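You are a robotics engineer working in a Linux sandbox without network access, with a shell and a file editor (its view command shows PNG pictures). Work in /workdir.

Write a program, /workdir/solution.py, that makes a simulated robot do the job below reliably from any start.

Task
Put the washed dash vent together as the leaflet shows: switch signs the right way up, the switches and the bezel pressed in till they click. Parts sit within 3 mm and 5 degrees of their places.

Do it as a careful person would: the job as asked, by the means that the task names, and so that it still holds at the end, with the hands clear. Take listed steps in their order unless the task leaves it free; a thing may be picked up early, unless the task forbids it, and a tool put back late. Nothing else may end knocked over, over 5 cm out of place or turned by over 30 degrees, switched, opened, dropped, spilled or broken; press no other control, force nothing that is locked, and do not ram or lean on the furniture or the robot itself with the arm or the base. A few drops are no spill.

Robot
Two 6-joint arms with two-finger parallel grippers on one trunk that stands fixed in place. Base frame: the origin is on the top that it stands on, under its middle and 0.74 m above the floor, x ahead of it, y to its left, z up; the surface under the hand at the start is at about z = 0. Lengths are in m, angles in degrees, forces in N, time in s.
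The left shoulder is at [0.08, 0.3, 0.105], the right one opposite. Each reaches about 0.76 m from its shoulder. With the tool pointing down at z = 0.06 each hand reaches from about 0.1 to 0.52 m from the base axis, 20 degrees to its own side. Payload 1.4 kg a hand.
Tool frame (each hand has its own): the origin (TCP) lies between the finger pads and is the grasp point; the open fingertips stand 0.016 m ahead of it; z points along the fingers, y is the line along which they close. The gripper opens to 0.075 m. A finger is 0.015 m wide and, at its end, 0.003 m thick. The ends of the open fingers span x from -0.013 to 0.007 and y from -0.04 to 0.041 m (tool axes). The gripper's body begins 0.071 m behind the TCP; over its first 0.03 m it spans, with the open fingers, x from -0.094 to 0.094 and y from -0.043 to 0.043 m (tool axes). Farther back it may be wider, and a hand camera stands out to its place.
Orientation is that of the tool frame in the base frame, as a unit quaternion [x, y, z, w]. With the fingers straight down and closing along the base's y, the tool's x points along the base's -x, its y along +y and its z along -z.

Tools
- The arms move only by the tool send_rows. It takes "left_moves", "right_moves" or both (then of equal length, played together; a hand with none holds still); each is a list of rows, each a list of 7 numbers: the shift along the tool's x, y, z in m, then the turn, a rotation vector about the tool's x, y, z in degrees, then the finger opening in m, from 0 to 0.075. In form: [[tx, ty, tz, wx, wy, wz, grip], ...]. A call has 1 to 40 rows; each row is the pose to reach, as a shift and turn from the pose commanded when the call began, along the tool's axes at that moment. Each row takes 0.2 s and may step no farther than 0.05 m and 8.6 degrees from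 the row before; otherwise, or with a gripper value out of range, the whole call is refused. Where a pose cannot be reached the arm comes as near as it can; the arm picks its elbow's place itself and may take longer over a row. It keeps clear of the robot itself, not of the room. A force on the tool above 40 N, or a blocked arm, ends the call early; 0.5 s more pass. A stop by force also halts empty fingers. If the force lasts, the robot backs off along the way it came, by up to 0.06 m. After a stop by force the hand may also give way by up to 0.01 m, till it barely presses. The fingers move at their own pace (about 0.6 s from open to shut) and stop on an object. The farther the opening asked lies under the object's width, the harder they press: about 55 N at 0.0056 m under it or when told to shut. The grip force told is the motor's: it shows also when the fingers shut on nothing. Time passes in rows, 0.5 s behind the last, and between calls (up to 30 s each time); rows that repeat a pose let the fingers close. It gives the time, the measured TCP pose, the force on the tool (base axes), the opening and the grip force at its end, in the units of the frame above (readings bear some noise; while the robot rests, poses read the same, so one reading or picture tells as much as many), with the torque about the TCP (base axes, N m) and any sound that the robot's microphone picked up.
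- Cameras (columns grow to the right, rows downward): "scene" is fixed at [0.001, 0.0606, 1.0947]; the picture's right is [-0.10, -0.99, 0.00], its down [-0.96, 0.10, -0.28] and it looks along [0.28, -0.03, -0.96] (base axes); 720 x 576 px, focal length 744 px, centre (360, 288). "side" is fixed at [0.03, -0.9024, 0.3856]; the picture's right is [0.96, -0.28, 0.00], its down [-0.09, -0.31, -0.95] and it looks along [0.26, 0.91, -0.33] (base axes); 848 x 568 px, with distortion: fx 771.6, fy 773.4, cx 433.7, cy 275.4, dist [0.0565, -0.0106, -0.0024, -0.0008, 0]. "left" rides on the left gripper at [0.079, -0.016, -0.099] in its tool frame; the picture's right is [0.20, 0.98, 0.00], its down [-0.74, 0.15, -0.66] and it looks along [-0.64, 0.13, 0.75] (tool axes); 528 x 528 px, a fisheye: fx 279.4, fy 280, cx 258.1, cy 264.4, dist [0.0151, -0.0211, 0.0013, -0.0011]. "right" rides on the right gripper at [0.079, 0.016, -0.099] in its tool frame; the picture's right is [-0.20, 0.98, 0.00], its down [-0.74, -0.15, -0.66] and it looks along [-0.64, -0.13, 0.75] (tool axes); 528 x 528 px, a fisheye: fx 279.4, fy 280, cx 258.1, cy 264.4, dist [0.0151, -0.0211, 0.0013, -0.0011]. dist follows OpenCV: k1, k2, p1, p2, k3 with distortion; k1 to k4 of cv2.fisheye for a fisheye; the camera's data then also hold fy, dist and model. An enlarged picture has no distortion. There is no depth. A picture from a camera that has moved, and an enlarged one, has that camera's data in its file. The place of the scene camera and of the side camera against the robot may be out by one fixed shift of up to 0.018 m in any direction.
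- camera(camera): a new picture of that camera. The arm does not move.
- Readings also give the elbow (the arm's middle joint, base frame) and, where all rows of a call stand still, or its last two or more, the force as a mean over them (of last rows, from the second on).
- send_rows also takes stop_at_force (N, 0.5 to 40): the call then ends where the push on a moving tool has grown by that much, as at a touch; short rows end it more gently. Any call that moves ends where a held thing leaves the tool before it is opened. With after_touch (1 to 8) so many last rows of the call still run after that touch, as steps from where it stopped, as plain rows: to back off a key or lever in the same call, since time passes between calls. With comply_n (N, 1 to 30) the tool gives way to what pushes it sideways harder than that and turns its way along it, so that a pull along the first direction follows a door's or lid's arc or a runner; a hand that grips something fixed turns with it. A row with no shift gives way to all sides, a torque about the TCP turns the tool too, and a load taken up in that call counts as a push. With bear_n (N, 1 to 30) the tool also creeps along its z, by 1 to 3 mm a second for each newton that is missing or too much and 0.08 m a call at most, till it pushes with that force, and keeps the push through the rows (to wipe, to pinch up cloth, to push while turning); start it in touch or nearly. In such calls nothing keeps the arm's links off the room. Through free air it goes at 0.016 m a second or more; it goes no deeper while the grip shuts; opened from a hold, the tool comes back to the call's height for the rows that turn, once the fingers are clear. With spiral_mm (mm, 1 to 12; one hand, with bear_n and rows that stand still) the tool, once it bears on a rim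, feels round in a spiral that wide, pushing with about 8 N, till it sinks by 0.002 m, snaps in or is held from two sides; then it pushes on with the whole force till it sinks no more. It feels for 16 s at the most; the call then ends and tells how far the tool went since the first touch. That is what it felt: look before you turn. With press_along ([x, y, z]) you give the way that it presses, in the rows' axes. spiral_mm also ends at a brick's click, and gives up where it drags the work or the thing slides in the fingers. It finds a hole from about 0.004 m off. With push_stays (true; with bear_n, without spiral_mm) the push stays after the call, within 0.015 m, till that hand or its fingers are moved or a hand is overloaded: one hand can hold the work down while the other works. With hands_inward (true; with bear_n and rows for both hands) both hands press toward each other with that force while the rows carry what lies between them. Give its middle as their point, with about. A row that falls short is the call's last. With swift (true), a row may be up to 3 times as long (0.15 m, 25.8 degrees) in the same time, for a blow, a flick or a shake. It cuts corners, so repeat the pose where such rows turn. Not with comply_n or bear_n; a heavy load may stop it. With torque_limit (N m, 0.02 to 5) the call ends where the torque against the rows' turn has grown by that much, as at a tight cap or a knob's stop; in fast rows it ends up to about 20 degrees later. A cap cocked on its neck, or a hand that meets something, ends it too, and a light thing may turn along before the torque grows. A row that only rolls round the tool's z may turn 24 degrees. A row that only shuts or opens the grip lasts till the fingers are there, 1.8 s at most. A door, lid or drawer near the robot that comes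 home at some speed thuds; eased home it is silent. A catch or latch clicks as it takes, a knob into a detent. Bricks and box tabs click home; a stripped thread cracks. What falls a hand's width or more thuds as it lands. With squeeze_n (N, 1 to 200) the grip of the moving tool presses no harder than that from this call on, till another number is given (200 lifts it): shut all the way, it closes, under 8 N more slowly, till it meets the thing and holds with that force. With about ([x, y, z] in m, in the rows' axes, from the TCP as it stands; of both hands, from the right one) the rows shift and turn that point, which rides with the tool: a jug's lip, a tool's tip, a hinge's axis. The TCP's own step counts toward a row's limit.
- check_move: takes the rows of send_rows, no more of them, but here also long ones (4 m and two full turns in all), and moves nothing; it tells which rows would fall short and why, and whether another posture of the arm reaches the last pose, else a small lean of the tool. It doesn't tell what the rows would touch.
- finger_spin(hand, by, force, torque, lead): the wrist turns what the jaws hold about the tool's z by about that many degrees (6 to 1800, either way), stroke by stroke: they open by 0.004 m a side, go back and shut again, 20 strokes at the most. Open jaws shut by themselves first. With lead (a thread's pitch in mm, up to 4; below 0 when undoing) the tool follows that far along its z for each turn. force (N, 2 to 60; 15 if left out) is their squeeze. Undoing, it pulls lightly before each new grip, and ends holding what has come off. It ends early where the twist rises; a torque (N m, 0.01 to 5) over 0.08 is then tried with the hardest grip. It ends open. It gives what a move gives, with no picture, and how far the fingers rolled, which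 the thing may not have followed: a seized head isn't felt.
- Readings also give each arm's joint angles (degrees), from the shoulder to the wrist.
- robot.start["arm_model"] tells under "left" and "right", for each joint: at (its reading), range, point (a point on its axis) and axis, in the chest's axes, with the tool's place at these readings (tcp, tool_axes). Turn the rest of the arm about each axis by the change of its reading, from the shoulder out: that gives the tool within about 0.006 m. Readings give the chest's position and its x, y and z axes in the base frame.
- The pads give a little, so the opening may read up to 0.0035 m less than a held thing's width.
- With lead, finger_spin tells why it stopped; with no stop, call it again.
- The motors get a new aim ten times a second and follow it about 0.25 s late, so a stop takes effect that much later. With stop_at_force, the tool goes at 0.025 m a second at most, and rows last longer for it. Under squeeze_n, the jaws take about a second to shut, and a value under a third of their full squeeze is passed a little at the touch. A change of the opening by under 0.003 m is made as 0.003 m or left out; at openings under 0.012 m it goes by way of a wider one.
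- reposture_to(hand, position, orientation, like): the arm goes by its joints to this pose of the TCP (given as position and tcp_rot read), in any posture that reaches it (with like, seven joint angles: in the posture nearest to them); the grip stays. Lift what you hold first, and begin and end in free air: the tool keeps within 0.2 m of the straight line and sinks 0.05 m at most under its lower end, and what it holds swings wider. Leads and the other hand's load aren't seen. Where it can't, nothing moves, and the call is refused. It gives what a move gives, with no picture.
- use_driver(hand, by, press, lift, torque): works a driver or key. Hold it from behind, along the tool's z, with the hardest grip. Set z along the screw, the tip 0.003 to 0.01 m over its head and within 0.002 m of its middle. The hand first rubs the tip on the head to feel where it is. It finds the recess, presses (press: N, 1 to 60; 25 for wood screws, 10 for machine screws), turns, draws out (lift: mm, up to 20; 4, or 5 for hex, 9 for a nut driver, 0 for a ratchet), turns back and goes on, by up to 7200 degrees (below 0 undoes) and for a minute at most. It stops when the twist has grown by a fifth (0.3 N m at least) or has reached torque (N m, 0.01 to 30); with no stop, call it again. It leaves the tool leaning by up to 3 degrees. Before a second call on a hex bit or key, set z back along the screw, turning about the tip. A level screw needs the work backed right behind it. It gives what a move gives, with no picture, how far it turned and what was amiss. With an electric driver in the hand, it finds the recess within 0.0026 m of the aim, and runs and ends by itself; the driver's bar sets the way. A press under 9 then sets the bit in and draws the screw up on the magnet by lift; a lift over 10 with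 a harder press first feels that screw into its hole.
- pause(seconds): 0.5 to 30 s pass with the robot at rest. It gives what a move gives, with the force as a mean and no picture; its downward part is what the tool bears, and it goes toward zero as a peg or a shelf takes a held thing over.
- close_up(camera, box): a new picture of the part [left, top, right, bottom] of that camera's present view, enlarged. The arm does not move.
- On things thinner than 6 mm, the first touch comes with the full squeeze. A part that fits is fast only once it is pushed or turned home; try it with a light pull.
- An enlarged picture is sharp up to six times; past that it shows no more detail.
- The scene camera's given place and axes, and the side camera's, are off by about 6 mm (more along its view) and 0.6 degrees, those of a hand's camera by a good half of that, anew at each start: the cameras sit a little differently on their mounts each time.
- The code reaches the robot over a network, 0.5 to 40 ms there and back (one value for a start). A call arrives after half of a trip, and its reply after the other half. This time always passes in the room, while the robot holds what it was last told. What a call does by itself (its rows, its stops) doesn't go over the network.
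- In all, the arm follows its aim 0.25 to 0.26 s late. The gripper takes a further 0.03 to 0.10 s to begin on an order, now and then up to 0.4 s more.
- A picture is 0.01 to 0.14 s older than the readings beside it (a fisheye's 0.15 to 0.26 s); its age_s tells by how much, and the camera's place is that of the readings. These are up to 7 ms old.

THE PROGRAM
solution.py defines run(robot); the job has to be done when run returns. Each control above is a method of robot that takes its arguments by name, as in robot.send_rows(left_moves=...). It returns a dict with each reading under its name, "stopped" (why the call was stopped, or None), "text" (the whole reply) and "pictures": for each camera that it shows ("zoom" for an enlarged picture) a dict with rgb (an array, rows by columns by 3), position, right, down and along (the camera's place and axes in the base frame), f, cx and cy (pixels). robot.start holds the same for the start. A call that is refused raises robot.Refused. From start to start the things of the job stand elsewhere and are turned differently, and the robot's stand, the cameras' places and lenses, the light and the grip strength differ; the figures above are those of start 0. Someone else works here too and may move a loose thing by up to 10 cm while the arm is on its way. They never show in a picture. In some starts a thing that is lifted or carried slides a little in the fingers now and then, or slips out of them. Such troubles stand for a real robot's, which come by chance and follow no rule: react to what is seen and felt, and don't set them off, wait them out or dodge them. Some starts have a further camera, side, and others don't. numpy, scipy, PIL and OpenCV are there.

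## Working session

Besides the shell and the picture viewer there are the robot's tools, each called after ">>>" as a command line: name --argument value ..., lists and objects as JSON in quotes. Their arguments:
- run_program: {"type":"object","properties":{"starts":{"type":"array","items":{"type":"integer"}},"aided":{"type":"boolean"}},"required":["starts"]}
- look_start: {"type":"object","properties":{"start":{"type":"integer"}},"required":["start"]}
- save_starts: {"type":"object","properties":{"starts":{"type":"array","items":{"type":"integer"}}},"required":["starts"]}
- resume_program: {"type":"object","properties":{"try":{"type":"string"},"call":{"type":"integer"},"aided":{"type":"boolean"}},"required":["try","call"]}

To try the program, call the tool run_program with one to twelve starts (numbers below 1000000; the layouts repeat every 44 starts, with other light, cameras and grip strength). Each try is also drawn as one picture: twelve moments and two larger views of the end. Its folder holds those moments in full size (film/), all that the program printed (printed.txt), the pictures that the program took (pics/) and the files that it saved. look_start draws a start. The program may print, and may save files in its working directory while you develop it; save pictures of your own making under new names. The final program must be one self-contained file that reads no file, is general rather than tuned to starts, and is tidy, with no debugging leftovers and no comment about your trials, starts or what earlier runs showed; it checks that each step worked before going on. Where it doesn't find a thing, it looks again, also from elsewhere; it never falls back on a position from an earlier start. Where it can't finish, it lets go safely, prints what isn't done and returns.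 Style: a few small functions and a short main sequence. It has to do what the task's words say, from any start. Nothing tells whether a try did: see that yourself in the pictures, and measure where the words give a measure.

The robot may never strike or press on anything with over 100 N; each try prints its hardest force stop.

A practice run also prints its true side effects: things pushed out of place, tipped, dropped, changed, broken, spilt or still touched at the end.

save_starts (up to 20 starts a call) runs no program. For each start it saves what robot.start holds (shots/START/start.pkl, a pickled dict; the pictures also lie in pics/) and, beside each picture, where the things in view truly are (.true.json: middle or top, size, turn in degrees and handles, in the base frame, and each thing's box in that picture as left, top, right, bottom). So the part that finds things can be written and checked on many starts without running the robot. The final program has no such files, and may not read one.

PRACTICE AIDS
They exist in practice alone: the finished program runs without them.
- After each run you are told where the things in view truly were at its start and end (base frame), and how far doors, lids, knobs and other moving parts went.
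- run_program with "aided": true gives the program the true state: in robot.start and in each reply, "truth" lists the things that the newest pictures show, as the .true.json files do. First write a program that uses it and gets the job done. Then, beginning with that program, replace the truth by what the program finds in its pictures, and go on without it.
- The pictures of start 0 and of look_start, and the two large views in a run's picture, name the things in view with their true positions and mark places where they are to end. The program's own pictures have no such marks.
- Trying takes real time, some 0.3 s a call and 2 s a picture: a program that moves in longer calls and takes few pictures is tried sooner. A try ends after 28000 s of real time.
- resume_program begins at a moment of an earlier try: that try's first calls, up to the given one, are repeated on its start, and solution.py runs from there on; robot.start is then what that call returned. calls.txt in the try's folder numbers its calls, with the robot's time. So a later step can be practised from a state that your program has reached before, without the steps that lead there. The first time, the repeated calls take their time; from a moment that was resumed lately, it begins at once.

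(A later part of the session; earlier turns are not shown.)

```bash
cd /workdir && cat src/d_vision.py src/e_kin.py src/f_arm.py
```

```text
# ---------------------------------------------------------------- pictures and edge fitting

ROUGH = 0.12    # how far a shape's edges may lie from the true ones


class Picture:
    """A picture with its lens. pose is the camera's, as the robot tells it."""

    def __init__(self, data):
        self.rgb = np.ascontiguousarray(data["rgb"][:, :, :3])
        self.pose = pose(np.array(data["position"]) * 1000, Rotation.from_matrix(
            np.array([data["right"], data["down"], data["along"]]).T).as_matrix())
        self.focal = np.array([data["f"], data.get("fy", data["f"])])
        self.centre = np.array([data["cx"], data["cy"]]) - 0.5
        self.size = np.array(self.rgb.shape[1::-1])
        self.fisheye = list(data["dist"]) if data.get("model") == "fisheye" else None
        self.tones = cv2.GaussianBlur(self.rgb.astype(np.float32) + 25, (0, 0), 0.7)
        self.blocked, self.maps = np.zeros(self.rgb.shape[:2], np.uint8), {}

    def project(self, points):
        """Pixels of points that are given in the camera's frame."""
        across, depth = points[..., :2], points[..., 2:]
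        if self.fisheye is None:
            return self.centre + self.focal * across / np.maximum(depth, 1.0)
        radius = norm(across, axis=-1, keepdims=True) + 1e-9
        angle = np.arctan2(radius, depth)
        bent = angle * (1 + sum(k * angle ** (2 * i + 2) for i, k in enumerate(self.fisheye)))
        return self.centre + self.focal * across * bent / radius

    def inside(self, pixels, margin=3):
        within = ((pixels > margin) & (pixels < self.size - 1 - margin)).all(axis=-1)
        if self.fisheye is not None:
            within &= norm(pixels - self.centre, axis=-1) < self.focal[0] * 1.05
        column, row = np.moveaxis(np.clip(pixels, 0, self.size - 1).astype(int), -1, 0)
        return within & (self.blocked[row, column] == 0)

    def block(self, corners, margin):
        """Marks the pixels that a convex body hides; its corners are in the camera's frame, the margin in mm."""
        parts = np.linspace(0, 1, 6)[:, None, None, None]
        points = (corners[:, None] * parts + corners[None] * (1 - parts)).reshape(-1, 3)
        outline = cv2.convexHull(np.clip(self.project(points), -5000, 5000).round().astype(np.int32))
        cv2.fillConvexPoly(self.blocked, outline, 1)
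        cv2.polylines(self.blocked, [outline], True, 1, int(2 * margin * self.focal[0] / norm(corners.mean(axis=0))) + 3)

    def sample(self, pixels, image=None):
        pixels = pixels.astype(np.float32)
        return cv2.remap(self.tones if image is None else image, pixels[..., 0], pixels[..., 1],
                         cv2.INTER_LINEAR, borderMode=cv2.BORDER_REPLICATE)

    def edges_of(self, shape, frame, others=(), most=500):
        """Those edge points of a shape that show, with their pixels and the normals there.

        frame is the shape's pose in the camera's frame; others are (shape, frame) that may hide it.
        """
        seen = shape.showing(inv(frame)[:3, 3])
        points = place(frame, shape.points[seen])
        pixels = self.project(points)
        along = self.project(points + shape.along[seen] @ frame[:3, :3].T * 0.1) - pixels
        keep = self.inside(pixels) & (points[:, 2] > 10) & (norm(along, axis=1) > 0.02 * self.focal[0] / norm(points, axis=1))
        for other, other_frame in others:
            back = inv(other_frame)
            keep[keep] = ~other.hides(place(back, points[keep]), back[:3, 3])
        keep = np.flatnonzero(keep)
        keep = keep[np.linspace(0, len(keep) - 1, min(most, len(keep))).astype(int)]
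        return seen[keep], pixels[keep], unit(along[keep])[:, ::-1] * (1, -1)

    def crossings(self, pixels, normals, reach):
        """Offsets and strengths (0 to 1) of the picture's edges along each normal."""
        steps = np.arange(-reach - 2, reach + 3)
        line = pixels[:, None] + steps[None, :, None] * normals[:, None]
        beside = (normals[:, ::-1] * (1, -1))[:, None] * 1.2
        tones = self.sample(line) + self.sample(line + beside) + self.sample(line - beside)
        slope = norm(tones[:, 2:] - tones[:, :-2], axis=2) / 2
        before, here, after = slope[:, :-2], slope[:, 1:-1], slope[:, 2:]
        peak = (here > before) & (here >= after)
        offsets = steps[2:-2] + 0.5 * (before - after) / np.where(peak, before - 2 * here + after, -1)
        contrast = here / norm(tones[:, 2:-2], axis=2)
        return offsets, np.where(peak, contrast ** 2 / (contrast ** 2 + 0.015 ** 2), 0)


def enlarged(robot, camera, wide, points):
    """A new picture of that part of a camera's view which holds these points of its frame."""
    pixels = np.clip(wide.project(points), 0, wide.size)
    share = np.clip(((pixels.max(axis=0) - pixels.min(axis=0)) / wide.size).max(), 1 / 6, 0.62 if wide.fisheye else 1)
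    size = share * wide.size
    corner = np.clip((pixels.max(axis=0) + pixels.min(axis=0) - size) / 2, 0, wide.size - size)
    return Picture(robot.close_up(camera=camera, box=[int(v) for v in (*corner, *(corner + size))])["pictures"]["zoom"])


class Fit:
    """A shape's pose in the camera's frame and how sure it is.

    support is the share of its edges that were found; least is that share in the worst direction.
    """

    def __init__(self, frame, support=0.0, least=0.0, count=0, knowledge=np.zeros((6, 6))):
        self.frame, self.support, self.least, self.count, self.knowledge = frame, support, least, count, knowledge
        self.score = (support + least) / 2 * min(1, count / 50)


def best(finds):
    return max(finds, key=lambda find: find.score)


def level_doubt(back, *sizes):
    """A guess's doubt with these sizes along the axes of the work frame, which the camera sees at back."""
    return lambda guess: told_in(pose(axes=(inv(back) @ guess)[:3, :3]), spread(*sizes))


def fit_edges(picture, shape, guess, doubt, others=(), reaches=(8, 4, 2), start=None):
    """Moves a shape from its guessed pose until its edges lie on those of the picture.

    doubt is the covariance of the guess, as shifts and turns in the shape's axes, or a function that gives it.
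    """
    prior, frame = inv(doubt(guess) if callable(doubt) else doubt), guess if start is None else start
    for reach in reaches:
        seen, pixels, normals = picture.edges_of(shape, frame, others)
        if len(seen) < 12:
            return Fit(frame)
        offsets, strengths = picture.crossings(pixels, normals, reach + 1)
        nudged = picture.project(place(frame @ twist(0.01 * np.eye(6)), shape.points[seen]))
        moved = ((nudged - pixels) * normals).sum(axis=2).T / 0.01
        off, step = gap(guess, frame), np.zeros(6)
        rough = ROUGH * picture.focal[0] / norm(place(frame, shape.points[seen]), axis=1).mean()
        for width in np.hypot(np.geomspace(reach * 0.6, max(reach * 0.2, 0.6), 6), rough):
            errors = offsets - (moved @ step)[:, None]
            votes = strengths * np.exp(-0.5 * (errors / width) ** 2)
            chosen = np.arange(len(votes)), votes.argmax(axis=1)
            weights = votes[chosen] / (width ** 2 * max(1.0, len(seen) / 25))
            knowledge = moved.T @ (moved * weights[:, None])
            step += np.linalg.solve(knowledge + prior, moved.T @ (weights * errors[chosen]) - prior @ (off + step))
        frame = frame @ twist(step)
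    found = (strengths * np.exp(-0.5 * errors ** 2 / (1 + rough ** 2))).max(axis=1)
    shares = np.linalg.eigvals(np.linalg.solve(normals.T @ normals + np.eye(2), normals.T @ (normals * found[:, None])))
    return Fit(frame, found.mean(), shares.real.min(), len(seen), knowledge)


def edge_maps(picture, scale):
    """For eight directions, how strong an edge of the shrunk picture is at or beside each pixel."""
    if scale not in picture.maps:
        small = cv2.resize(np.log(picture.tones), None, fx=1 / scale, fy=1 / scale, interpolation=cv2.INTER_AREA)
        across, down = (cv2.Sobel(small, cv2.CV_32F, *order) / 8 for order in ((1, 0), (0, 1)))
        whole = (across ** 2 + down ** 2).mean(axis=2) + 1e-9
        maps = []
        for angle in np.arange(8) * np.pi / 8:
            part = ((across * np.cos(angle) + down * np.sin(angle)) ** 2).mean(axis=2)
            strength = (part / whole) ** 3 * part / (part + 0.02 ** 2)
            maps.append(cv2.GaussianBlur(strength, (0, 0), 0.8) - 0.5 * cv2.GaussianBlur(strength, (0, 0), 4))
        picture.maps[scale] = np.array(maps, np.float32)
    return picture.maps[scale]


def slide_over(picture, shape, guess, reach, others, scale):
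    """Slides a shape's edges over the picture by up to reach pixels; gives the best (score, pose) pairs."""
    seen, pixels, normals = picture.edges_of(shape, guess, others, most=160)
    if len(seen) < 12:
        return []
    span = int(np.ceil(reach / scale))
    maps = np.pad(edge_maps(picture, scale), ((0, 0), (span + 1, span + 1), (span + 1, span + 1)))
    directions = np.round(np.arctan2(normals[:, 1], normals[:, 0]) / np.pi * 8).astype(int) % 8
    scores = sum(maps[direction, row + 1:row + 2 * span + 2, column + 1:column + 2 * span + 2] for direction, (column, row)
                 in zip(directions, np.round((pixels + 0.5) / scale - 0.5).astype(int))) / len(seen)
    rows, columns = np.nonzero(scores == cv2.dilate(scores, np.ones((5, 5))))
    middle, found = place(guess, shape.points[seen].mean(axis=0)), []
    slope = np.array([picture.project(middle + step) - picture.project(middle) for step in np.eye(3)[:2]]).T
    for peak in np.argsort(-scores[rows, columns])[:3]:
        moved = np.linalg.solve(slope, (np.array([columns[peak], rows[peak]]) - span) * scale)
        found.append((scores[rows[peak], columns[peak]], shift(*moved) @ guess))
    return found


def search_edges(picture, shape, guesses, reach, doubt, others=(), scale=3, tries=4, possible=None):
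    """The best fit of a shape near any of the guessed poses, which may be off by reach pixels."""
    found = [(score, frame, guess) for guess in guesses
             for score, frame in slide_over(picture, shape, guess, reach, others, scale)]
    found.sort(key=lambda item: -item[0])
    fits = [fit_edges(picture, shape, guess, doubt, others, (3 * scale, 2 * scale, 3, 2), frame) for _, frame, guess in found[:tries]]
    return best([*filter(possible, fits), Fit(guesses[0])])

# ---------------------------------------------------------------- kinematics

class Chain:
    """An arm: a swing about the upright, three joints that bend it in a plane, and a wrist of two.

    Its methods take one posture or many. Points and axes are kept as they lie with all joints at zero.
    """

    def __init__(self, model, chest):
        self.used = [i for i, (low, high) in enumerate(model["range"]) if high > low]
        at, self.limits, points, axes = (np.array(model[key], float)[self.used] for key in ("at", "range", "point", "axis"))
        self.points, self.axes = place(chest, points * 1000), unit(axes @ chest[:3, :3].T)
        links = self.links(-at)
        self.tool = links[5] @ chest @ pose(np.array(model["tcp"]) * 1000, rotation(
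            Rotation.from_matrix(np.array(model["tool_axes"]).T).as_rotvec(degrees=True)))
        self.points, self.axes = self.hinges(links)
        self.points[4], self.axes = self.points[5], self.axes.round()
        self.points[:, 1] = self.points[0, 1]

    def links(self, joints):
        """How each link has moved from where it is with all joints at zero."""
        turned = rotation(joints[..., None] * self.axes)
        links = pose(self.points - (turned @ self.points[..., None])[..., 0], turned)
        for i in range(1, 6):
            links[..., i, :, :] = links[..., i - 1, :, :] @ links[..., i, :, :]
        return links

    def hinges(self, links):
        """A point on each joint's axis, and that axis."""
        points, axes = ((links[..., :3, :3] @ vectors[..., None])[..., 0] for vectors in (self.points, self.axes))
        return points + links[..., :3, 3], axes

    def forward(self, joints):
        return self.links(joints)[..., 5, :, :] @ self.tool

    def solve(self, goals):
        """The joint angles for poses of the tool; where one is too far, the elbow is beyond its end."""
        last = goals @ inv(self.tool)
        wrist = last[..., :3, :3] @ self.points[5] + last[..., :3, 3] - self.points[0]
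        swing = np.degrees(np.arctan2(wrist[..., 1], wrist[..., 0]))
        rest, side = rotation(swing[..., None] * (0, 0, -1)) @ last[..., :3, :3], self.axes[4, 0]
        pitch = np.arctan2(side * rest[..., 0, 1], side * rest[..., 2, 1])
        shoulder, upper, fore, hand = np.diff(self.points[:5] @ (1j, 0, 1))
        reach = wrist[..., 2] + 1j * norm(wrist[..., :2], axis=-1) - shoulder - hand * np.exp(1j * pitch)
        cosine = (abs(reach) ** 2 - abs(upper) ** 2 - abs(fore) ** 2) / (2 * abs(upper * fore))
        elbow = np.where(cosine < 0.99, np.arccos(np.clip(cosine, -1, 1)) - np.angle(fore / upper), -1)
        lean = np.angle(reach / (upper + fore * np.exp(1j * elbow)))
        joints = np.degrees([np.radians(swing) * self.axes[0, 2], lean, elbow, pitch - lean - elbow,
                             np.arccos(np.clip(rest[..., 1, 1], -1, 1)),
                             np.arctan2(side * rest[..., 1, 0], -side * rest[..., 1, 2])])
        return (np.moveaxis(joints, 0, -1) + 180) % 360 - 180

    def room(self, joints):
        """How far the joints are from their ends."""
        return np.minimum(joints - self.limits[:, 0], self.limits[:, 1] - joints).min(axis=-1)

    def loads(self, joints):
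        """The torque of the arm's own weight on each joint, in N m."""
        links = self.links(joints)
        points, axes = self.hinges(links)
        hand = (links[..., 5, :, :] @ self.tool @ (0, 0, -110, 1))[..., :3]
        centres = np.stack([points[..., 1:3, :].mean(axis=-2), points[..., 2:4, :].mean(axis=-2), points[..., 4, :], hand], axis=-2)
        levers = np.cross(centres[..., None, :, :] - points[..., None, :], axes[..., None, :])[..., 2]
        return (levers * (np.array([1, 2, 3, 5]) >= np.arange(6)[:, None])) @ (1.5, 1.0, 0.5, 0.9) * 0.00981

# ---------------------------------------------------------------- an arm

BAND = np.array([0.33, 0.65, 0.68, 0.45, 0.33, 0.42])       # how far friction lets each joint rest from its aim
SHAKE = np.array([0.6, 1.0, -1.1, 0.8, 0.5, 0.8])           # a swing that frees each joint
PLAY = np.array([0.35, 0.1, 0.1, 0.1, 0.2, 0.2])            # the share of that lag that the link adds to its motor's
LOCAL = np.array([0.15, 0.12, 0.15, 0.2, 0.2, 0.25])        # joint errors that hold only near one posture
FIRST_DOUBT = spread(15, 15, 4, 0.6, 0.6, 1, 2, 2, 2, 0.4, 0.4, 0.4, 1, 1, 1, 2, 2, 2.5, 0.01, 0.1, 0.15, 0.3, 0.3, 0.01, *LOCAL)
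BALLS = np.array([55, 45, 45, 60, 40, 40, 45, 40, 45, 45, 75, 35, 25, 35])


class Setback(Exception):
    """A step did not come out as it should."""


class Arm:
    """One arm. It learns how its true poses in the work frame differ from its readings.

    errors holds the base's and the tool's offsets, the joints' offsets, their give under weight, and local errors.
    """

    def __init__(self, robot, side):
        start = robot.start
        self.robot, self.side, self.sign = robot, side, 1 if side == "left" else -1
        self.load, self.hold, self.play = None, None, 0.0     # the part in hand, its grip, and how far that may be off
        self.mounted, self.clicked, self.shunned = 0.0, False, []
        self.chain = Chain(start["arm_model"][side],
                           pose(np.array(start["chest position"]) * 1000, np.array(start["chest axes"]).T))
        self.read(start)
        self.aim, self.grip, self.base = self.joints.copy(), 75.0, np.eye(4)
        self.wide = Picture(start["pictures"][side])
        self.mount = inv(self.chain.forward(self.joints)) @ self.wide.pose
        self.mount[:3, 3] = 79, np.copysign(16.3, self.mount[1, 3]), -99.8
        self.errors = np.r_[np.zeros(18), 0, 0.05, 0.1, 0.8, 0.6, 0, np.zeros(6)]
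        self.doubt = FIRST_DOUBT.copy()

    def read(self, reply):
        joints = np.array(reply[self.side + "_joint angles"])[self.chain.used]
        told = pose(np.array(reply[self.side + "_position"]) * 1000,
                    Rotation.from_quat(reply[self.side + "_tcp_rot"]).as_matrix())
        tool = self.chain.forward(joints)
        slopes = gap(tool, self.chain.forward(joints + 0.01 * np.eye(6))) / 0.01
        self.joints = joints + np.linalg.solve(slopes @ slopes.T + 1.5 * np.eye(6), slopes @ gap(tool, told))
        self.opening, self.reply = reply[self.side + "_opening"] * 1000, reply
        self.clicked |= any(sound in str(reply.get("heard")) for sound in ("snap", "click"))
        self.force = np.array(reply.get(self.side + "_mean force", reply[self.side + "_ft_force"]))

    def bend(self, joints, errors):
        return errors[..., 12:18] + errors[..., 18:24] * self.chain.loads(joints) + errors[..., 24:]

    def tool_at(self, joints, errors=None):
        errors = self.errors if errors is None else errors
        chain = self.chain.forward(joints + self.bend(joints, errors))
        return twist(errors[..., :6]) @ self.base @ chain @ twist(errors[..., 6:12])

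    def tool(self, errors=None):
        return self.tool_at(self.joints - PLAY * np.clip(self.aim - self.joints, -2 * BAND, 2 * BAND), errors)

    def eye(self):
        return self.tool() @ self.mount

    def solve(self, goals):
        """The joint readings at which the tool truly has these poses."""
        joints = self.chain.solve(inv(self.stand()) @ goals @ inv(twist(self.errors[6:12])))
        return joints - self.bend(joints - self.bend(joints, self.errors), self.errors)

    def stand(self):
        """The base's pose in the work frame."""
        return twist(self.errors[:6]) @ self.base

    def balls(self, joints):
        """Centres of balls that cover the arm and its hand, of the sizes in BALLS."""
        shoulder, elbow, bend, wrist = np.moveaxis(self.chain.hinges(self.chain.links(joints))[0][..., 1:5, :], -2, 0)
        motor = (self.chain.links(joints)[..., 3, :, :] @ np.r_[self.chain.points[4] - (45, 0, 0), 1])[..., :3]
        bones = np.stack([*np.linspace(shoulder, elbow, 4), *np.linspace(elbow, bend, 4)[1:], wrist, motor], axis=-2)
        hand = place(self.tool_at(joints), [(-45, 0, -125), (-40, 0, -65), (-10, 0, -10), (40, 0, -120), (90, 0, -110)])
        return np.concatenate([place(self.stand(), bones), hand], axis=-2)

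    def eye_slopes(self):
        """How the work frame, as the camera sees it, moves with each of the errors."""
        nudged = self.tool(self.errors + 0.01 * np.eye(len(self.errors))) @ self.mount
        return gap(inv(self.eye()), inv(nudged)).T / 0.01

    def doubt_at(self, frame):
        """The covariance of where the camera should see a pose of the work frame."""
        slopes = carry(frame) @ self.eye_slopes()
        return slopes @ self.doubt @ slopes.T

    def learn(self, fit):
        """Takes in a fit of the fixtures."""
        slopes = self.eye_slopes()
        self.doubt = inv(inv(self.doubt) + slopes.T @ fit.knowledge @ slopes)
        self.errors = self.errors + self.doubt @ slopes.T @ fit.knowledge @ gap(inv(self.eye()), fit.frame)

    def look(self, points=None, masked=True):
        """A picture of the hand's camera: the whole view, or enlarged round these points of the work frame."""
        if points is None:
            picture = Picture(self.robot.camera(camera=self.side)["pictures"][self.side])
        else:
            picture = enlarged(self.robot, self.side, self.wide, place(inv(self.eye()), points))
        for corners in fingers(self.opening) + [palm(self.opening)] if masked else ():
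            picture.block(place(inv(self.mount), corners), 0.8)
        return picture

    def find_mount(self):
        """Finds where the camera sits on the hand, from where it sees the fingers."""
        outline = Shape(*map(Block, fingers(self.opening)))
        outline.sharp[:] = False
        outline.one[outline.points[:, 2] < -49] = outline.two[outline.points[:, 2] < -49] = 0
        picture = self.look(place(self.tool(), box(10, self.opening + 30, (-40, 25))), masked=False)
        guesses = [shift(z=nearer) @ inv(self.mount) for nearer in range(-16, 17, 4)]
        fit = search_edges(picture, outline, guesses, 70, told_in(inv(self.mount), spread(8, 8, 8, 0.3, 0.3, 0.3)), scale=2, tries=8)
        note("mount", self.side, "%.2f" % fit.support, inv(fit.frame)[:3, 3])
        if fit.support > max(self.mounted, 0.55):
            self.mount, self.mounted = inv(fit.frame), fit.support

    def rows(self, path):
        steps = gap(self.chain.forward(self.aim), self.chain.forward(np.array(path))) / (1000, 1000, 1000, 1, 1, 1)
        return [[*step, self.grip / 1000] for step in steps.tolist()]

    def meets_body(self, postures):
        """Whether the robot would stop short of one of these postures to keep clear of itself."""
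        path = [*np.linspace(self.aim, postures[0], 11)[1:], *postures[1:]]
        rows, _, why = self.robot.check_move(**{self.side + "_moves": self.rows(path)})["text"].partition("(")
        return "body" in why and int(rows.split()[-1]) >= 10

    def send(self, path, **options):
        """Runs the aim through these joint angles and tells why it stopped, if it did."""
        before = self.joints
        for first in range(0, len(path), 40):
            piece = path[first:first + 40]
            self.read(self.robot.send_rows(**{self.side + "_moves": self.rows(piece)}, **options))
            self.aim = self.joints.copy() if self.reply["stopped"] else np.array(piece[-1])
            if self.reply["stopped"]:
                break
        kept = np.exp(-0.01 - norm(self.joints - before) / 60)
        scale = np.r_[np.ones(24), np.full(6, kept)]
        self.errors, self.doubt = self.errors * scale, self.doubt * np.outer(scale, scale)
        self.doubt[24:, 24:] += np.diag(LOCAL ** 2 * (1 - kept ** 2))
        return self.reply["stopped"]

    def spaced(self, stops, longest=42.0):
        """Joint angles that lead through the stops, in steps of the tool of up to that many mm."""
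        path = []
        for start, stop in zip(stops, stops[1:]):
            tools = self.chain.forward(np.linspace(start, stop, 7))
            steps = 6 * gap(tools[:-1], tools[1:])
            count = int(np.maximum(norm(steps[:, :3], axis=1), 5.6 * norm(steps[:, 3:], axis=1)).max() / longest) + 1
            path += list(np.linspace(start, stop, count + 1)[1:])

    def travel(self, stops, longest=42.0):
        path = self.spaced([self.aim, *stops, stops[-1], stops[-1]], longest)
        for piece in np.array_split(path, len(path) // 41 + 1):
            stopped = self.send(piece)
            self.aim = np.clip(self.aim, self.joints - 1.5 * BAND, self.joints + 1.5 * BAND)
            if stopped or np.abs(piece[-1] - self.joints).max() > 5:
                raise Setback(f"the {self.side} arm fell short ({stopped})")

    def set_grip(self, opening, **options):
        self.grip = float(np.clip(opening, 0, 75))
        self.send([self.aim], **options)

    def glide(self, goal, step=6.0, band=BAND):
        """Goes straight to a pose, with each joint's aim ahead by what its friction takes."""
        way = gap(self.tool(), goal)
        count = int(max(norm(way[:3]), 2 * norm(way[3:])) / step) + 1
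        path = self.solve(self.tool() @ twist(np.outer(np.arange(1, count + 1) / count, way)))
        if self.chain.room(path).min() < 0.3:
            raise Setback(f"the {self.side} arm is at the end of its reach")
        path += band * np.clip((path - self.joints) / 0.25, -1, 1)
        if stopped := self.send(self.spaced([self.aim, *path, path[-1]])):
            raise Setback(f"the {self.side} arm was stopped ({stopped})")

    def reach(self, goal, step=6.0):
        """Glides to a pose, and again where it has come to rest off it, then with the lag that each joint has shown."""
        band = BAND
        for _ in range(3):
            self.glide(goal, step, band)
            note("    reach", gap(goal, self.tool()), "lag", (self.aim - self.joints) / BAND, "short", (self.solve(goal) - self.joints) / BAND)
            if norm(gap(goal, self.tool())[:3]) < 2:
                break
            band = np.clip((self.aim - self.joints) * np.sign(self.solve(goal) - self.joints), BAND, 2.2 * BAND)

    def settle(self, goal):
        """Comes to rest at a near pose with a dying swing, which friction can't hold short of it."""
        swing = self.solve(goal) + np.outer(np.r_[np.linspace(1.3, 0.3, 12) * (-1) ** np.arange(12), 0], SHAKE)
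        for _ in range(2):
            self.send(self.spaced([self.aim, *swing]))
            self.aim = self.joints.copy()
            if np.abs(gap(goal, self.tool())).max() < 1.5:
                break
```

```bash
cd /workdir && cat src/g_ground.py src/h_plan.py src/i_survey.py
```

```text
# ---------------------------------------------------------------- keeping clear

MARGIN = 14     # a hand on its way stays this far from everything
LOOSE = 32      # no loose part stands higher than this
PARKED = np.array([-140, 10, 80, 80, 90, 0.0])


class Ground:
    """The height of what stands on the table, in cells of 1 mm."""

    LOW, SIZE = np.array([-450, -900]), np.array([1000, 1800])

    def __init__(self, items):
        self.heights, self.widened = np.zeros(self.SIZE[::-1], np.int16), {}
        solids = [(solid, frame, place(frame, solid.corners)) for shape, frame in items for solid in shape.solids]
        for solid, frame, corners in sorted(solids, key=lambda item: item[2][:, 2].max()):
            rings = [self.cell(place(frame, ring)) for ring in solid.rings] or [cv2.convexHull(self.cell(corners))]
            cv2.fillPoly(self.heights, rings, int(round(corners[:, 2].max())))

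    def cell(self, points):
        return np.clip(np.round(points[..., :2] - self.LOW), 0, self.SIZE - 1).astype(np.int32)

    def clearance(self, points, beside):
        """How far each set of points is above all that is within that many mm beside it."""
        if beside not in self.widened:
            disc = cv2.getStructuringElement(cv2.MORPH_ELLIPSE if beside < 15 else cv2.MORPH_RECT, (2 * beside + 1,) * 2)
            self.widened[beside] = cv2.dilate(self.heights, disc)
        column, row = np.moveaxis(self.cell(points), -1, 0)
        return (points[..., 2] - self.widened[beside][row, column]).min(axis=-1)


def arm_clear(arm, ground, joints):
    """How far the forearm and the wrist keep off the ground."""
    return ground.clearance(arm.balls(joints)[..., 4:9, :], 50) - 50


def apart(balls, other_balls):
    """How far two arms are from each other."""
    return (norm(balls[..., :, None, :] - other_balls[..., None, :, :], axis=-1) - BALLS - BALLS[:, None]).min(axis=(-1, -2))


def bulk(arm):
    """Points of the hand and of what it holds, in the tool's frame."""
    carried = [place(inv(arm.hold["pose"]), arm.load.shape.points[::4])] if arm.load else []
    return np.vstack(hand_points(round(max(arm.opening, arm.grip))) + carried)


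def route(arm, other, ground, goal):
    """The shortest free way to a posture, by way of raised postures at either end."""
    points, other_balls = bulk(arm), other.balls(other.joints)

    def margins(joints):
        hand = place(arm.tool_at(joints), points)
        return np.array([arm.chain.room(joints), ground.clearance(hand, MARGIN) - MARGIN, ground.clearance(hand, 2) - MARGIN,
                         hand[..., 2].min(axis=-1) - LOOSE - MARGIN, arm_clear(arm, ground, joints),
                         apart(arm.balls(joints), other_balls)]).T

    def free(start, end):
        along = margins(np.linspace(start, end, int(np.abs(end - start).max() / 1.5) + 2))
        return (along > np.minimum(along[[0, -1]].min(axis=0), 0) - 1.5).all()

    def raised(joints):
        lifted = arm.solve(pose([(0, 0, z) for z in (25, 50, 90, 140)]) @ arm.tool_at(joints))
        leaned = joints + np.outer((6, 12, 20, 30), (0, -1, 0, 0, 0, 0))
        folded = np.array([(joints[0] - swing, -15, 85, pitch, 90, joints[5]) for swing in (0, 30) for pitch in (40, 70)])
        near, folded = (stops[margins(stops).min(axis=1) > 0] for stops in (np.vstack([lifted, leaned]), folded))
        stops = [[stop] for stop in (*near, *folded) if free(joints, stop)]
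        return [[]] + stops + [way + [stop] for way in stops[:3] for stop in folded if free(way[0], stop)]

    if free(arm.joints, goal):
        return [goal]
    ways = [([arm.joints] + first, last[::-1] + [goal]) for first, last in itertools.product(raised(arm.joints), raised(goal))]
    for first, last in sorted(ways, key=lambda way: norm(np.diff(way[0] + way[1], axis=0), axis=1).sum()):
        if free(first[-1], last[0]):
            return [stop for stop in first[1:] + last for _ in range(2)][:-1]
    raise Setback(f"the {arm.side} arm finds no free way")

# ---------------------------------------------------------------- choosing grips

SLACK = 6       # how far each finger stands off a part before it closes
SET_DOWN, HAND_OVER = 4.0, 4.0      # what those detours cost
SQUARE = [(0, 0)]       # how a hand may lean and turn off its grip
SKEWED = list(itertools.product((0, 12, -12, 22, -22), (0, 20, -20)))


def strain(arm, joints):
    """What a posture costs: more near the joints' ends, stretched, folded, across the trunk, or where it has failed."""
    room, swing, elbow = arm.chain.room(joints), joints[..., 0], joints[..., 2]
    excess = np.maximum([2 - room / 9, 2 - elbow / 25, (elbow - 130) / 10, (swing - 65) / 10], 0)
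    shunned = sum(3 * np.exp(-(norm(joints - posture, axis=-1) / 30) ** 2) for posture in arm.shunned)
    return np.where(room > 3, (excess ** 2).sum(axis=0) + shunned, np.inf)


def levelled(tools, lean, yaw):
    """The tools, turned about their pinch so that the fingers are side by side but for a skew; and their former tilts."""
    tilts = np.degrees(np.arcsin(np.clip(tools[:, 2, 1], -1, 1)))
    pinches = tools[:, :3, 3] + PINCH * tools[:, :3, 2]
    axes = rotation((0, 0, yaw)) @ rotation(unit(np.cross((0, 0, 1), tools[:, :3, 1])) * (tilts[:, None] + lean)) @ tools[:, :3, :3]
    return pose(pinches - PINCH * axes[:, :, 2], axes), tilts


def stances(arm, ground, shape, frames, grips, lean=0, yaw=0):
    """For parts at these poses, each with its grip: the cost, the tool's pose, and how high above it the way is free.

    For a part at one pose, the robot is asked about those postures that come near its body.
    """
    tools, tilts = levelled(frames @ grips["pose"], lean, yaw)
    costs = strain(arm, arm.solve(tools)) + ((tilts + lean) / 12) ** 2 + 2.5 * (1 + tools[:, 2, 2]) + grips["price"]
    costs += np.where(grips["floor"] & bool(lean or yaw), np.inf, (abs(lean) + abs(yaw)) / np.where(grips["width"] > 15, 4, 8))
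    lifts = np.zeros(len(tools))
    for width in np.unique(grips["width"]):
        rows = np.flatnonzero(np.isfinite(costs) & (grips["width"] == width))
        for some in np.array_split(rows, len(rows) // 500 + 1):
            tips, body = (place(tools[some], points) for points in hand_points(round(width + 2 * SLACK)))
            rise, part = np.maximum(-ground.clearance(tips, 2), 0), place(frames[some], shape.corners)
            tools[some, 2, 3] += rise
            costs[some] += np.where((rise < 4.5) & (ground.clearance(body, 7) + rise > 7), rise / 4, np.inf)
            costs[some] += 1.5 * (ground.clearance(tips, 5) + rise < -3) + (ground.clearance(body, MARGIN) < MARGIN)
            lowest = np.minimum(tips[..., 2].min(axis=1), part[..., 2].min(axis=1))
            lifts[some] = MARGIN + 4 - np.min([*(ground.clearance(points, MARGIN + 3) for points in (tips, body, part)),
                                               tips[..., 2].min(axis=1) - part[..., 2].max(axis=1), lowest - LOOSE], axis=0)
    lifts = np.minimum(lifts, 125)
    rows = np.flatnonzero(np.isfinite(costs))
    if len(rows):
        joints, above = arm.solve(tools[rows]), arm.solve(pose(np.outer(lifts[rows], (0, 0, 1))) @ tools[rows])
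        costs[rows] += np.where(arm_clear(arm, ground, joints) > 0, strain(arm, above) + lifts[rows] / 60, np.inf)
        for row, *postures in zip(rows, above, joints) if (frames == frames[0]).all() else ():
            if costs[row] < 60 and (postures[1][0] > 55 or postures[1][2] > 125) and arm.meets_body(postures):
                costs[row] = np.inf
    return costs, tools, lifts


def efforts(arms, ground, shape, frames, grips, skews=SQUARE):
    """What it costs to take up or put down a part: by arm, pose of the part, and grip."""
    axes = frames[:, None, 2, :3, None] * grips["pose"][None, :, :3, :3]
    stations, ways = np.nonzero((axes[..., 2].sum(axis=-1) < -0.5) & (abs(axes[..., 1].sum(axis=-1)) < 0.5))
    costs = np.full((2, len(frames), len(grips)), np.inf)
    for number, arm in enumerate(arms if len(ways) else ()):
        costs[number, stations, ways] = np.min([stances(arm, ground, shape, frames[stations], grips[ways], *skew)[0] for skew in skews], axis=0)
    return costs


def free_spots(arms, ground, size):
    """A few places where the table is bare, within good reach of both arms or of one."""
    grid = np.array([(x, y, 0.0) for x in range(-200, 200, 15) for y in range(-540, 541, 15)])
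    grid = grid[(ground.clearance(grid[:, None], size) >= 0) & (place(inv(arms[0].base), grid)[:, 0] > 90)]
    off = [abs(norm(grid - place(arm.stand(), arm.chain.points[0] * (1, 1, 0)), axis=1) - 300) for arm in arms]
    spots = []
    for costs in (np.maximum(*off), np.maximum(*off), *(one + 0.1 * two for one, two in (off, off[::-1]))):
        spots += [spot for spot in grid[np.argsort(costs)] if all(norm(spot - other) > 70 for other in spots)][:1]
    return spots


def table_poses(arms, ground, kind, rests):
    """Poses in which a part can be put down, lying in one of these ways."""
    return np.array([shift(*spot) @ turn(z=yaw) @ rest for spot in free_spots(arms, ground, int(kind.radius) + 18)
                     for yaw in range(0, 360, 20) for rest in rests]).reshape(-1, 4, 4)


@functools.cache
def swept_hand(width):
    """The solids that a hand sweeps as it comes up to a part and closes on it."""
    wide = width + 2 * SLACK
    swept = [np.vstack(pair) for pair in zip(fingers(width), fingers(wide))] + hand_body(wide)
    return [Block(np.vstack([corners, corners - (0, 0, 60)])) for corners in swept]


def hands_fit(one, two):
    """Whether two hands can hold a part at once by these grips."""
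    for first, second in ((one, two), (two, one)):
        tips, body = (place(inv(first["pose"]) @ second["pose"], points) for points in hand_points(round(second["width"] + 2 * SLACK)))
        for number, block in enumerate(swept_hand(first["width"])):
            if block.depth(tips).max() > (-4 if number < 4 else -10) or block.depth(body).max() > -10:
                return False
    return True


def air_efforts(arms, ground, grips):
    """Poses of a part in the air between the arms, and what they cost by arm, pose and grip."""
    middle = place(arms[0].stand(), (290, 0, 190))
    frames = pose(middle, Rotation.random(400, random_state=1).as_matrix())
    costs = np.full((2, len(frames), len(grips)), np.inf)
    for number, arm in enumerate(arms):
        tools = frames[:, None] @ grips["pose"]
        rows = (tools[..., 1, 2] * arm.sign < -0.25) & (tools[..., 2, 2] < 0.2) & (tools[..., 0, 2] > -0.3)
        joints = arm.solve(tools[rows])
        clear = (arm_clear(arm, ground, joints) > 0) & (ground.clearance(place(tools[rows], np.vstack(hand_body(40))), 50) > 30)
        behind = strain(arm, arm.solve(tools[rows] @ shift(z=-90)))
        costs[number][rows] = np.where(clear, strain(arm, joints) + behind + np.maximum(tools[rows][:, 2, 2] + 0.5, 0), np.inf)
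    return frames, costs + grips["price"]


class Step:
    """Which arm is to hold a part by which grip, and what comes next: "seat", "table" or "hand" at a pose."""

    def __init__(self, arm, grip, action, frame, next_grip=None):
        self.arm, self.grip, self.action, self.frame, self.next_grip = arm, grip, action, frame, next_grip


def plan(arms, ground, part, grips, starts, goals):
    """The first step of the cheapest way to one of the goal poses; starts is the cost of each arm's first grip."""
    direct = efforts(arms, ground, part.shape, goals, grips) + np.where(grips["seats"], 0, np.inf)
    ahead = direct.min(axis=1)
    if (starts + ahead).min() < starts.min() + ahead.min() + SET_DOWN:
        side, way = np.unravel_index((starts + ahead).argmin(), starts.shape)
        return Step(arms[side], grips[way], "seat", goals[direct[side, :, way].argmin()])
    spots = table_poses(arms, ground, part.kind, part.kind.steady)
    table, (places, air) = efforts(arms, ground, part.shape, spots, grips), air_efforts(arms, ground, grips)
    meet = np.array([(air[0, :, way, None] + air[1]).min(axis=0) for way in range(len(grips))])
    meet[np.isfinite(meet) & ~fitting_pairs(part.kind, grips, np.isfinite(meet))] = np.inf
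    for _ in range(4):
        by_table = table + (table + ahead[:, None]).min(axis=(0, 2))[:, None] + SET_DOWN
        by_hand = np.array([meet + ahead[1], meet.T + ahead[0]]) + HAND_OVER
        options = np.array([direct.min(axis=1), by_table.min(axis=1, initial=np.inf), by_hand.min(axis=2)])
        ahead = options.min(axis=0)
    action, side, way = np.unravel_index((options + starts).argmin(), options.shape)
    note("plan", part.kind.name, "cost %.1f" % (options + starts).min(), "first %.1f" % starts[side, way])
    if np.isinf(options[action, side, way] + starts[side, way]):
        raise Setback(f"no grip gets the {part.kind.name} to its place")
    if action == 0:
        return Step(arms[side], grips[way], "seat", goals[direct[side, :, way].argmin()])
    if action == 1:
        return Step(arms[side], grips[way], "table", spots[by_table[side, :, way].argmin()])
    taken = by_hand[side, way].argmin()
    return Step(arms[side], grips[way], "hand", places[(air[side, :, way] + air[1 - side, :, taken]).argmin()], grips[taken])


def fitting_pairs(kind, grips, wanted):
    """For the wanted pairs of grips, whether two hands can use them at once."""
    fits = np.zeros(wanted.shape, bool)
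    for one, two in zip(*np.nonzero(np.triu(wanted | wanted.T))):
        if (one, two) not in kind.fitting or two >= len(kind.grips):
            kind.fitting[one, two] = hands_fit(grips[one], grips[two])
        fits[one, two] = fits[two, one] = kind.fitting[one, two]
    return fits

# ---------------------------------------------------------------- finding the parts

MAP = np.stack(np.meshgrid(np.arange(-340, 480, 2.0), np.arange(-630, 630, 2.0), 12, indexing="ij"), axis=-1)[:, :, 0]
TINTS = np.array([[1 / 3, 1, 0], [1 / 3, -1, 1], [1 / 3, 0, -1]], np.float32)
GREYS = np.array([(0, 0, 0), (-1, 0, 0)])
LIKELY, CERTAIN = 0.3, 0.65    # scores of a part's fit


def map_cell(points):
    return np.round((points - MAP[0, 0])[..., :2] / 2).astype(np.int32)


class SceneCamera:
    """The fixed camera. It finds its own pose in the work frame from the housing and the racks."""

    def __init__(self, robot):
        self.robot = robot
        self.take(Picture(robot.start["pictures"]["scene"]))

    def take(self, picture):
        guesses = [inv(picture.pose) @ shift(x, y) for x in (220, 300) for y in range(-200, 201, 80)]
        self.wide, self.fit = picture, search_edges(picture, FIXTURES, guesses, 0.065 * picture.focal[0],
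                                                    spread(100, 100, 15, 1, 1, 3), scale=2, tries=6)

    def eye(self):
        return inv(self.fit.frame)

    def look(self, points=None):
        if points is not None:
            return enlarged(self.robot, "scene", self.wide, place(self.fit.frame, points))
        self.take(Picture(self.robot.camera(camera="scene")["pictures"]["scene"]))
        return self.wide

    def base(self):
        """The pose of the robot's base in the work frame."""
        return upright(self.eye() @ inv(self.wide.pose))

    def leaflet(self):
        """The pose of the leaflet's stand in the work frame."""
        guesses = [self.fit.frame @ shift(260, y, 2) @ turn(z=yaw) @ LEANING for y in (-30, 90) for yaw in range(-16, 17, 4)]
        return upright(self.eye() @ search_edges(self.wide, LEAFLET, guesses, 60, spread(50, 80, 50, 10, 5, 10), scale=2, tries=6).frame)


class Overview:
    """A camera's whole view as a map of the table, in tints against the table's own."""

    def __init__(self, camera, hiding):
        picture = camera.look()
        self.camera, self.zooms, self.back = camera, [], inv(camera.eye())
        points = place(self.back, MAP)
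        tints = np.log(picture.sample(picture.project(points))) @ TINTS
        self.open = (picture.inside(picture.project(points)) & (points[..., 2] > 50)).astype(np.uint8)
        near = tints[(self.open > 0) & (norm(MAP[..., :2] / (1, 2), axis=-1) < 300)]
        self.hide(hiding)
        self.table = np.median(near[near[:, 0] >= np.median(near[:, 0])], axis=0)
        self.tints = tints - self.table
        levels = np.clip(self.tints * 50 + 150, 0, 255).astype(np.uint8)
        self.odd = np.minimum(norm(levels - cv2.medianBlur(levels, 13).astype(np.float32), axis=-1) / 8, 1) ** 2

    def hide(self, bodies):
        """Leaves out what these convex bodies hide."""
        eye = inv(self.back)[:3, 3]
        for corners in bodies:
            shadow = eye + (corners - eye) * (eye[2] - MAP[0, 0, 2]) / np.maximum(eye[2] - corners[:, 2:], 10)
            cv2.fillConvexPoly(self.open, cv2.convexHull(map_cell(shadow)[:, ::-1].copy()), 0)

    def spots(self, kind):
        """The places of a kind's tint, the likeliest first."""
        likely = kind.matches(self.tints) * self.open * (self.odd if kind.matches(GREYS).any() else 1)
        likely = cv2.GaussianBlur(likely.astype(np.float32), (0, 0), norm(np.ptp(kind.shape.solids[0].corners, axis=0)[:2]) / 7)
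        peaks = np.argwhere((likely == cv2.dilate(likely, np.ones((21, 21)))) & (likely > 0.02))
        return [MAP[tuple(peak)] * (1, 1, 0) for peak in sorted(peaks, key=lambda peak: -likely[tuple(peak)])]

    def zoom(self, points):
        """An enlarged picture that shows these points."""
        for picture in self.zooms:
            if picture.inside(picture.project(place(self.back, points))).all():
                return picture
        self.zooms.append(self.camera.look(points))
        return self.zooms[-1]

    def examine(self, kind, guesses, reach, others, bare=0.5):
        """The part that fits best within reach mm of the guesses, scored by its edges and by whether that share of it shows its tint."""
        points = place(guesses, kind.shape.corners).reshape(-1, 3)
        picture = self.zoom(around(points, (8, 8, 0)))
        doubt = level_doubt(self.back, reach, reach, 1.2, 6, 6, 8)
        reach *= picture.focal[0] / norm(place(self.back, points.mean(axis=0)))
        fit = search_edges(picture, kind.shape, self.back @ guesses, reach, doubt,
                           [(shape, self.back @ frame) for shape, frame in others], tries=6)
        corners = kind.shape.solids[0].corners
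        skin = picture.project(place(fit.frame, 0.75 * corners + 0.25 * corners.mean(axis=0)))
        tinted = kind.matches(np.log(picture.sample(skin[None])) @ TINTS - self.table).mean()
        part = Part(kind, inv(self.back) @ fit.frame)
        part.score = fit.score * min(1, tinted / bare) * min(1, fit.count / len(kind.shape.points) / 0.15)
        note("   examine", kind.name, part.frame[:3, 3], "support %.2f %.2f tint %.2f count %.2f" % (fit.support, fit.least, tinted, fit.count / len(kind.shape.points)))
        return part

    def find(self, kind, count, known, trust):
        """Up to that many more parts of a kind: in the racks, and then wherever its tint shows.

        trust lowers the score of a find that is in doubt.
        """
        others, found = [(FIXTURES, np.eye(4))] + [(part.shape, part.frame) for part in known], []
        for home in kind.homes:
            if self.open[tuple(map_cell(home[:3, 3]))]:
                part = self.examine(kind, home @ EITHER_WAY, 1, others, 0.2)
                part.frame = min(home @ EITHER_WAY, key=lambda frame: norm(gap(frame, part.frame)))
                part.score, part.sighted = 2 * part.score, True
                found = distinct(found + [trust(part)], known)
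        for spot in self.spots(kind)[:count + 6]:
            if sum(part.score > CERTAIN for part in found) < count:
                part = self.examine(kind, lying_at(kind, spot), kind.leeway, others)
                found = distinct(found + [trust(part)], known)
        for part in found[:count]:
            self.hide([place(part.frame, solid.corners) for solid in part.shape.solids if kind is not FRONT])
        return found[:count]


def lying_at(kind, spot):
    """The poses in which a part may lie at a place."""
    height = max([plate.top for plate in HOUSING.solids + RACKS.solids if plate.under(spot[None])], default=0)
    return (shift(*spot[:2], height) @ kind.yaws[:, None] @ kind.rests).reshape(-1, 4, 4)


def distinct(found, known):
    """The likely parts, best first, without those that lie in a better or a known one."""
    kept = []
    for part in sorted(found, key=lambda part: -part.score):
        if part.score > LIKELY and not any(other.holds(part.middle()) for other in known + kept):
            kept.append(part)
    return kept
```

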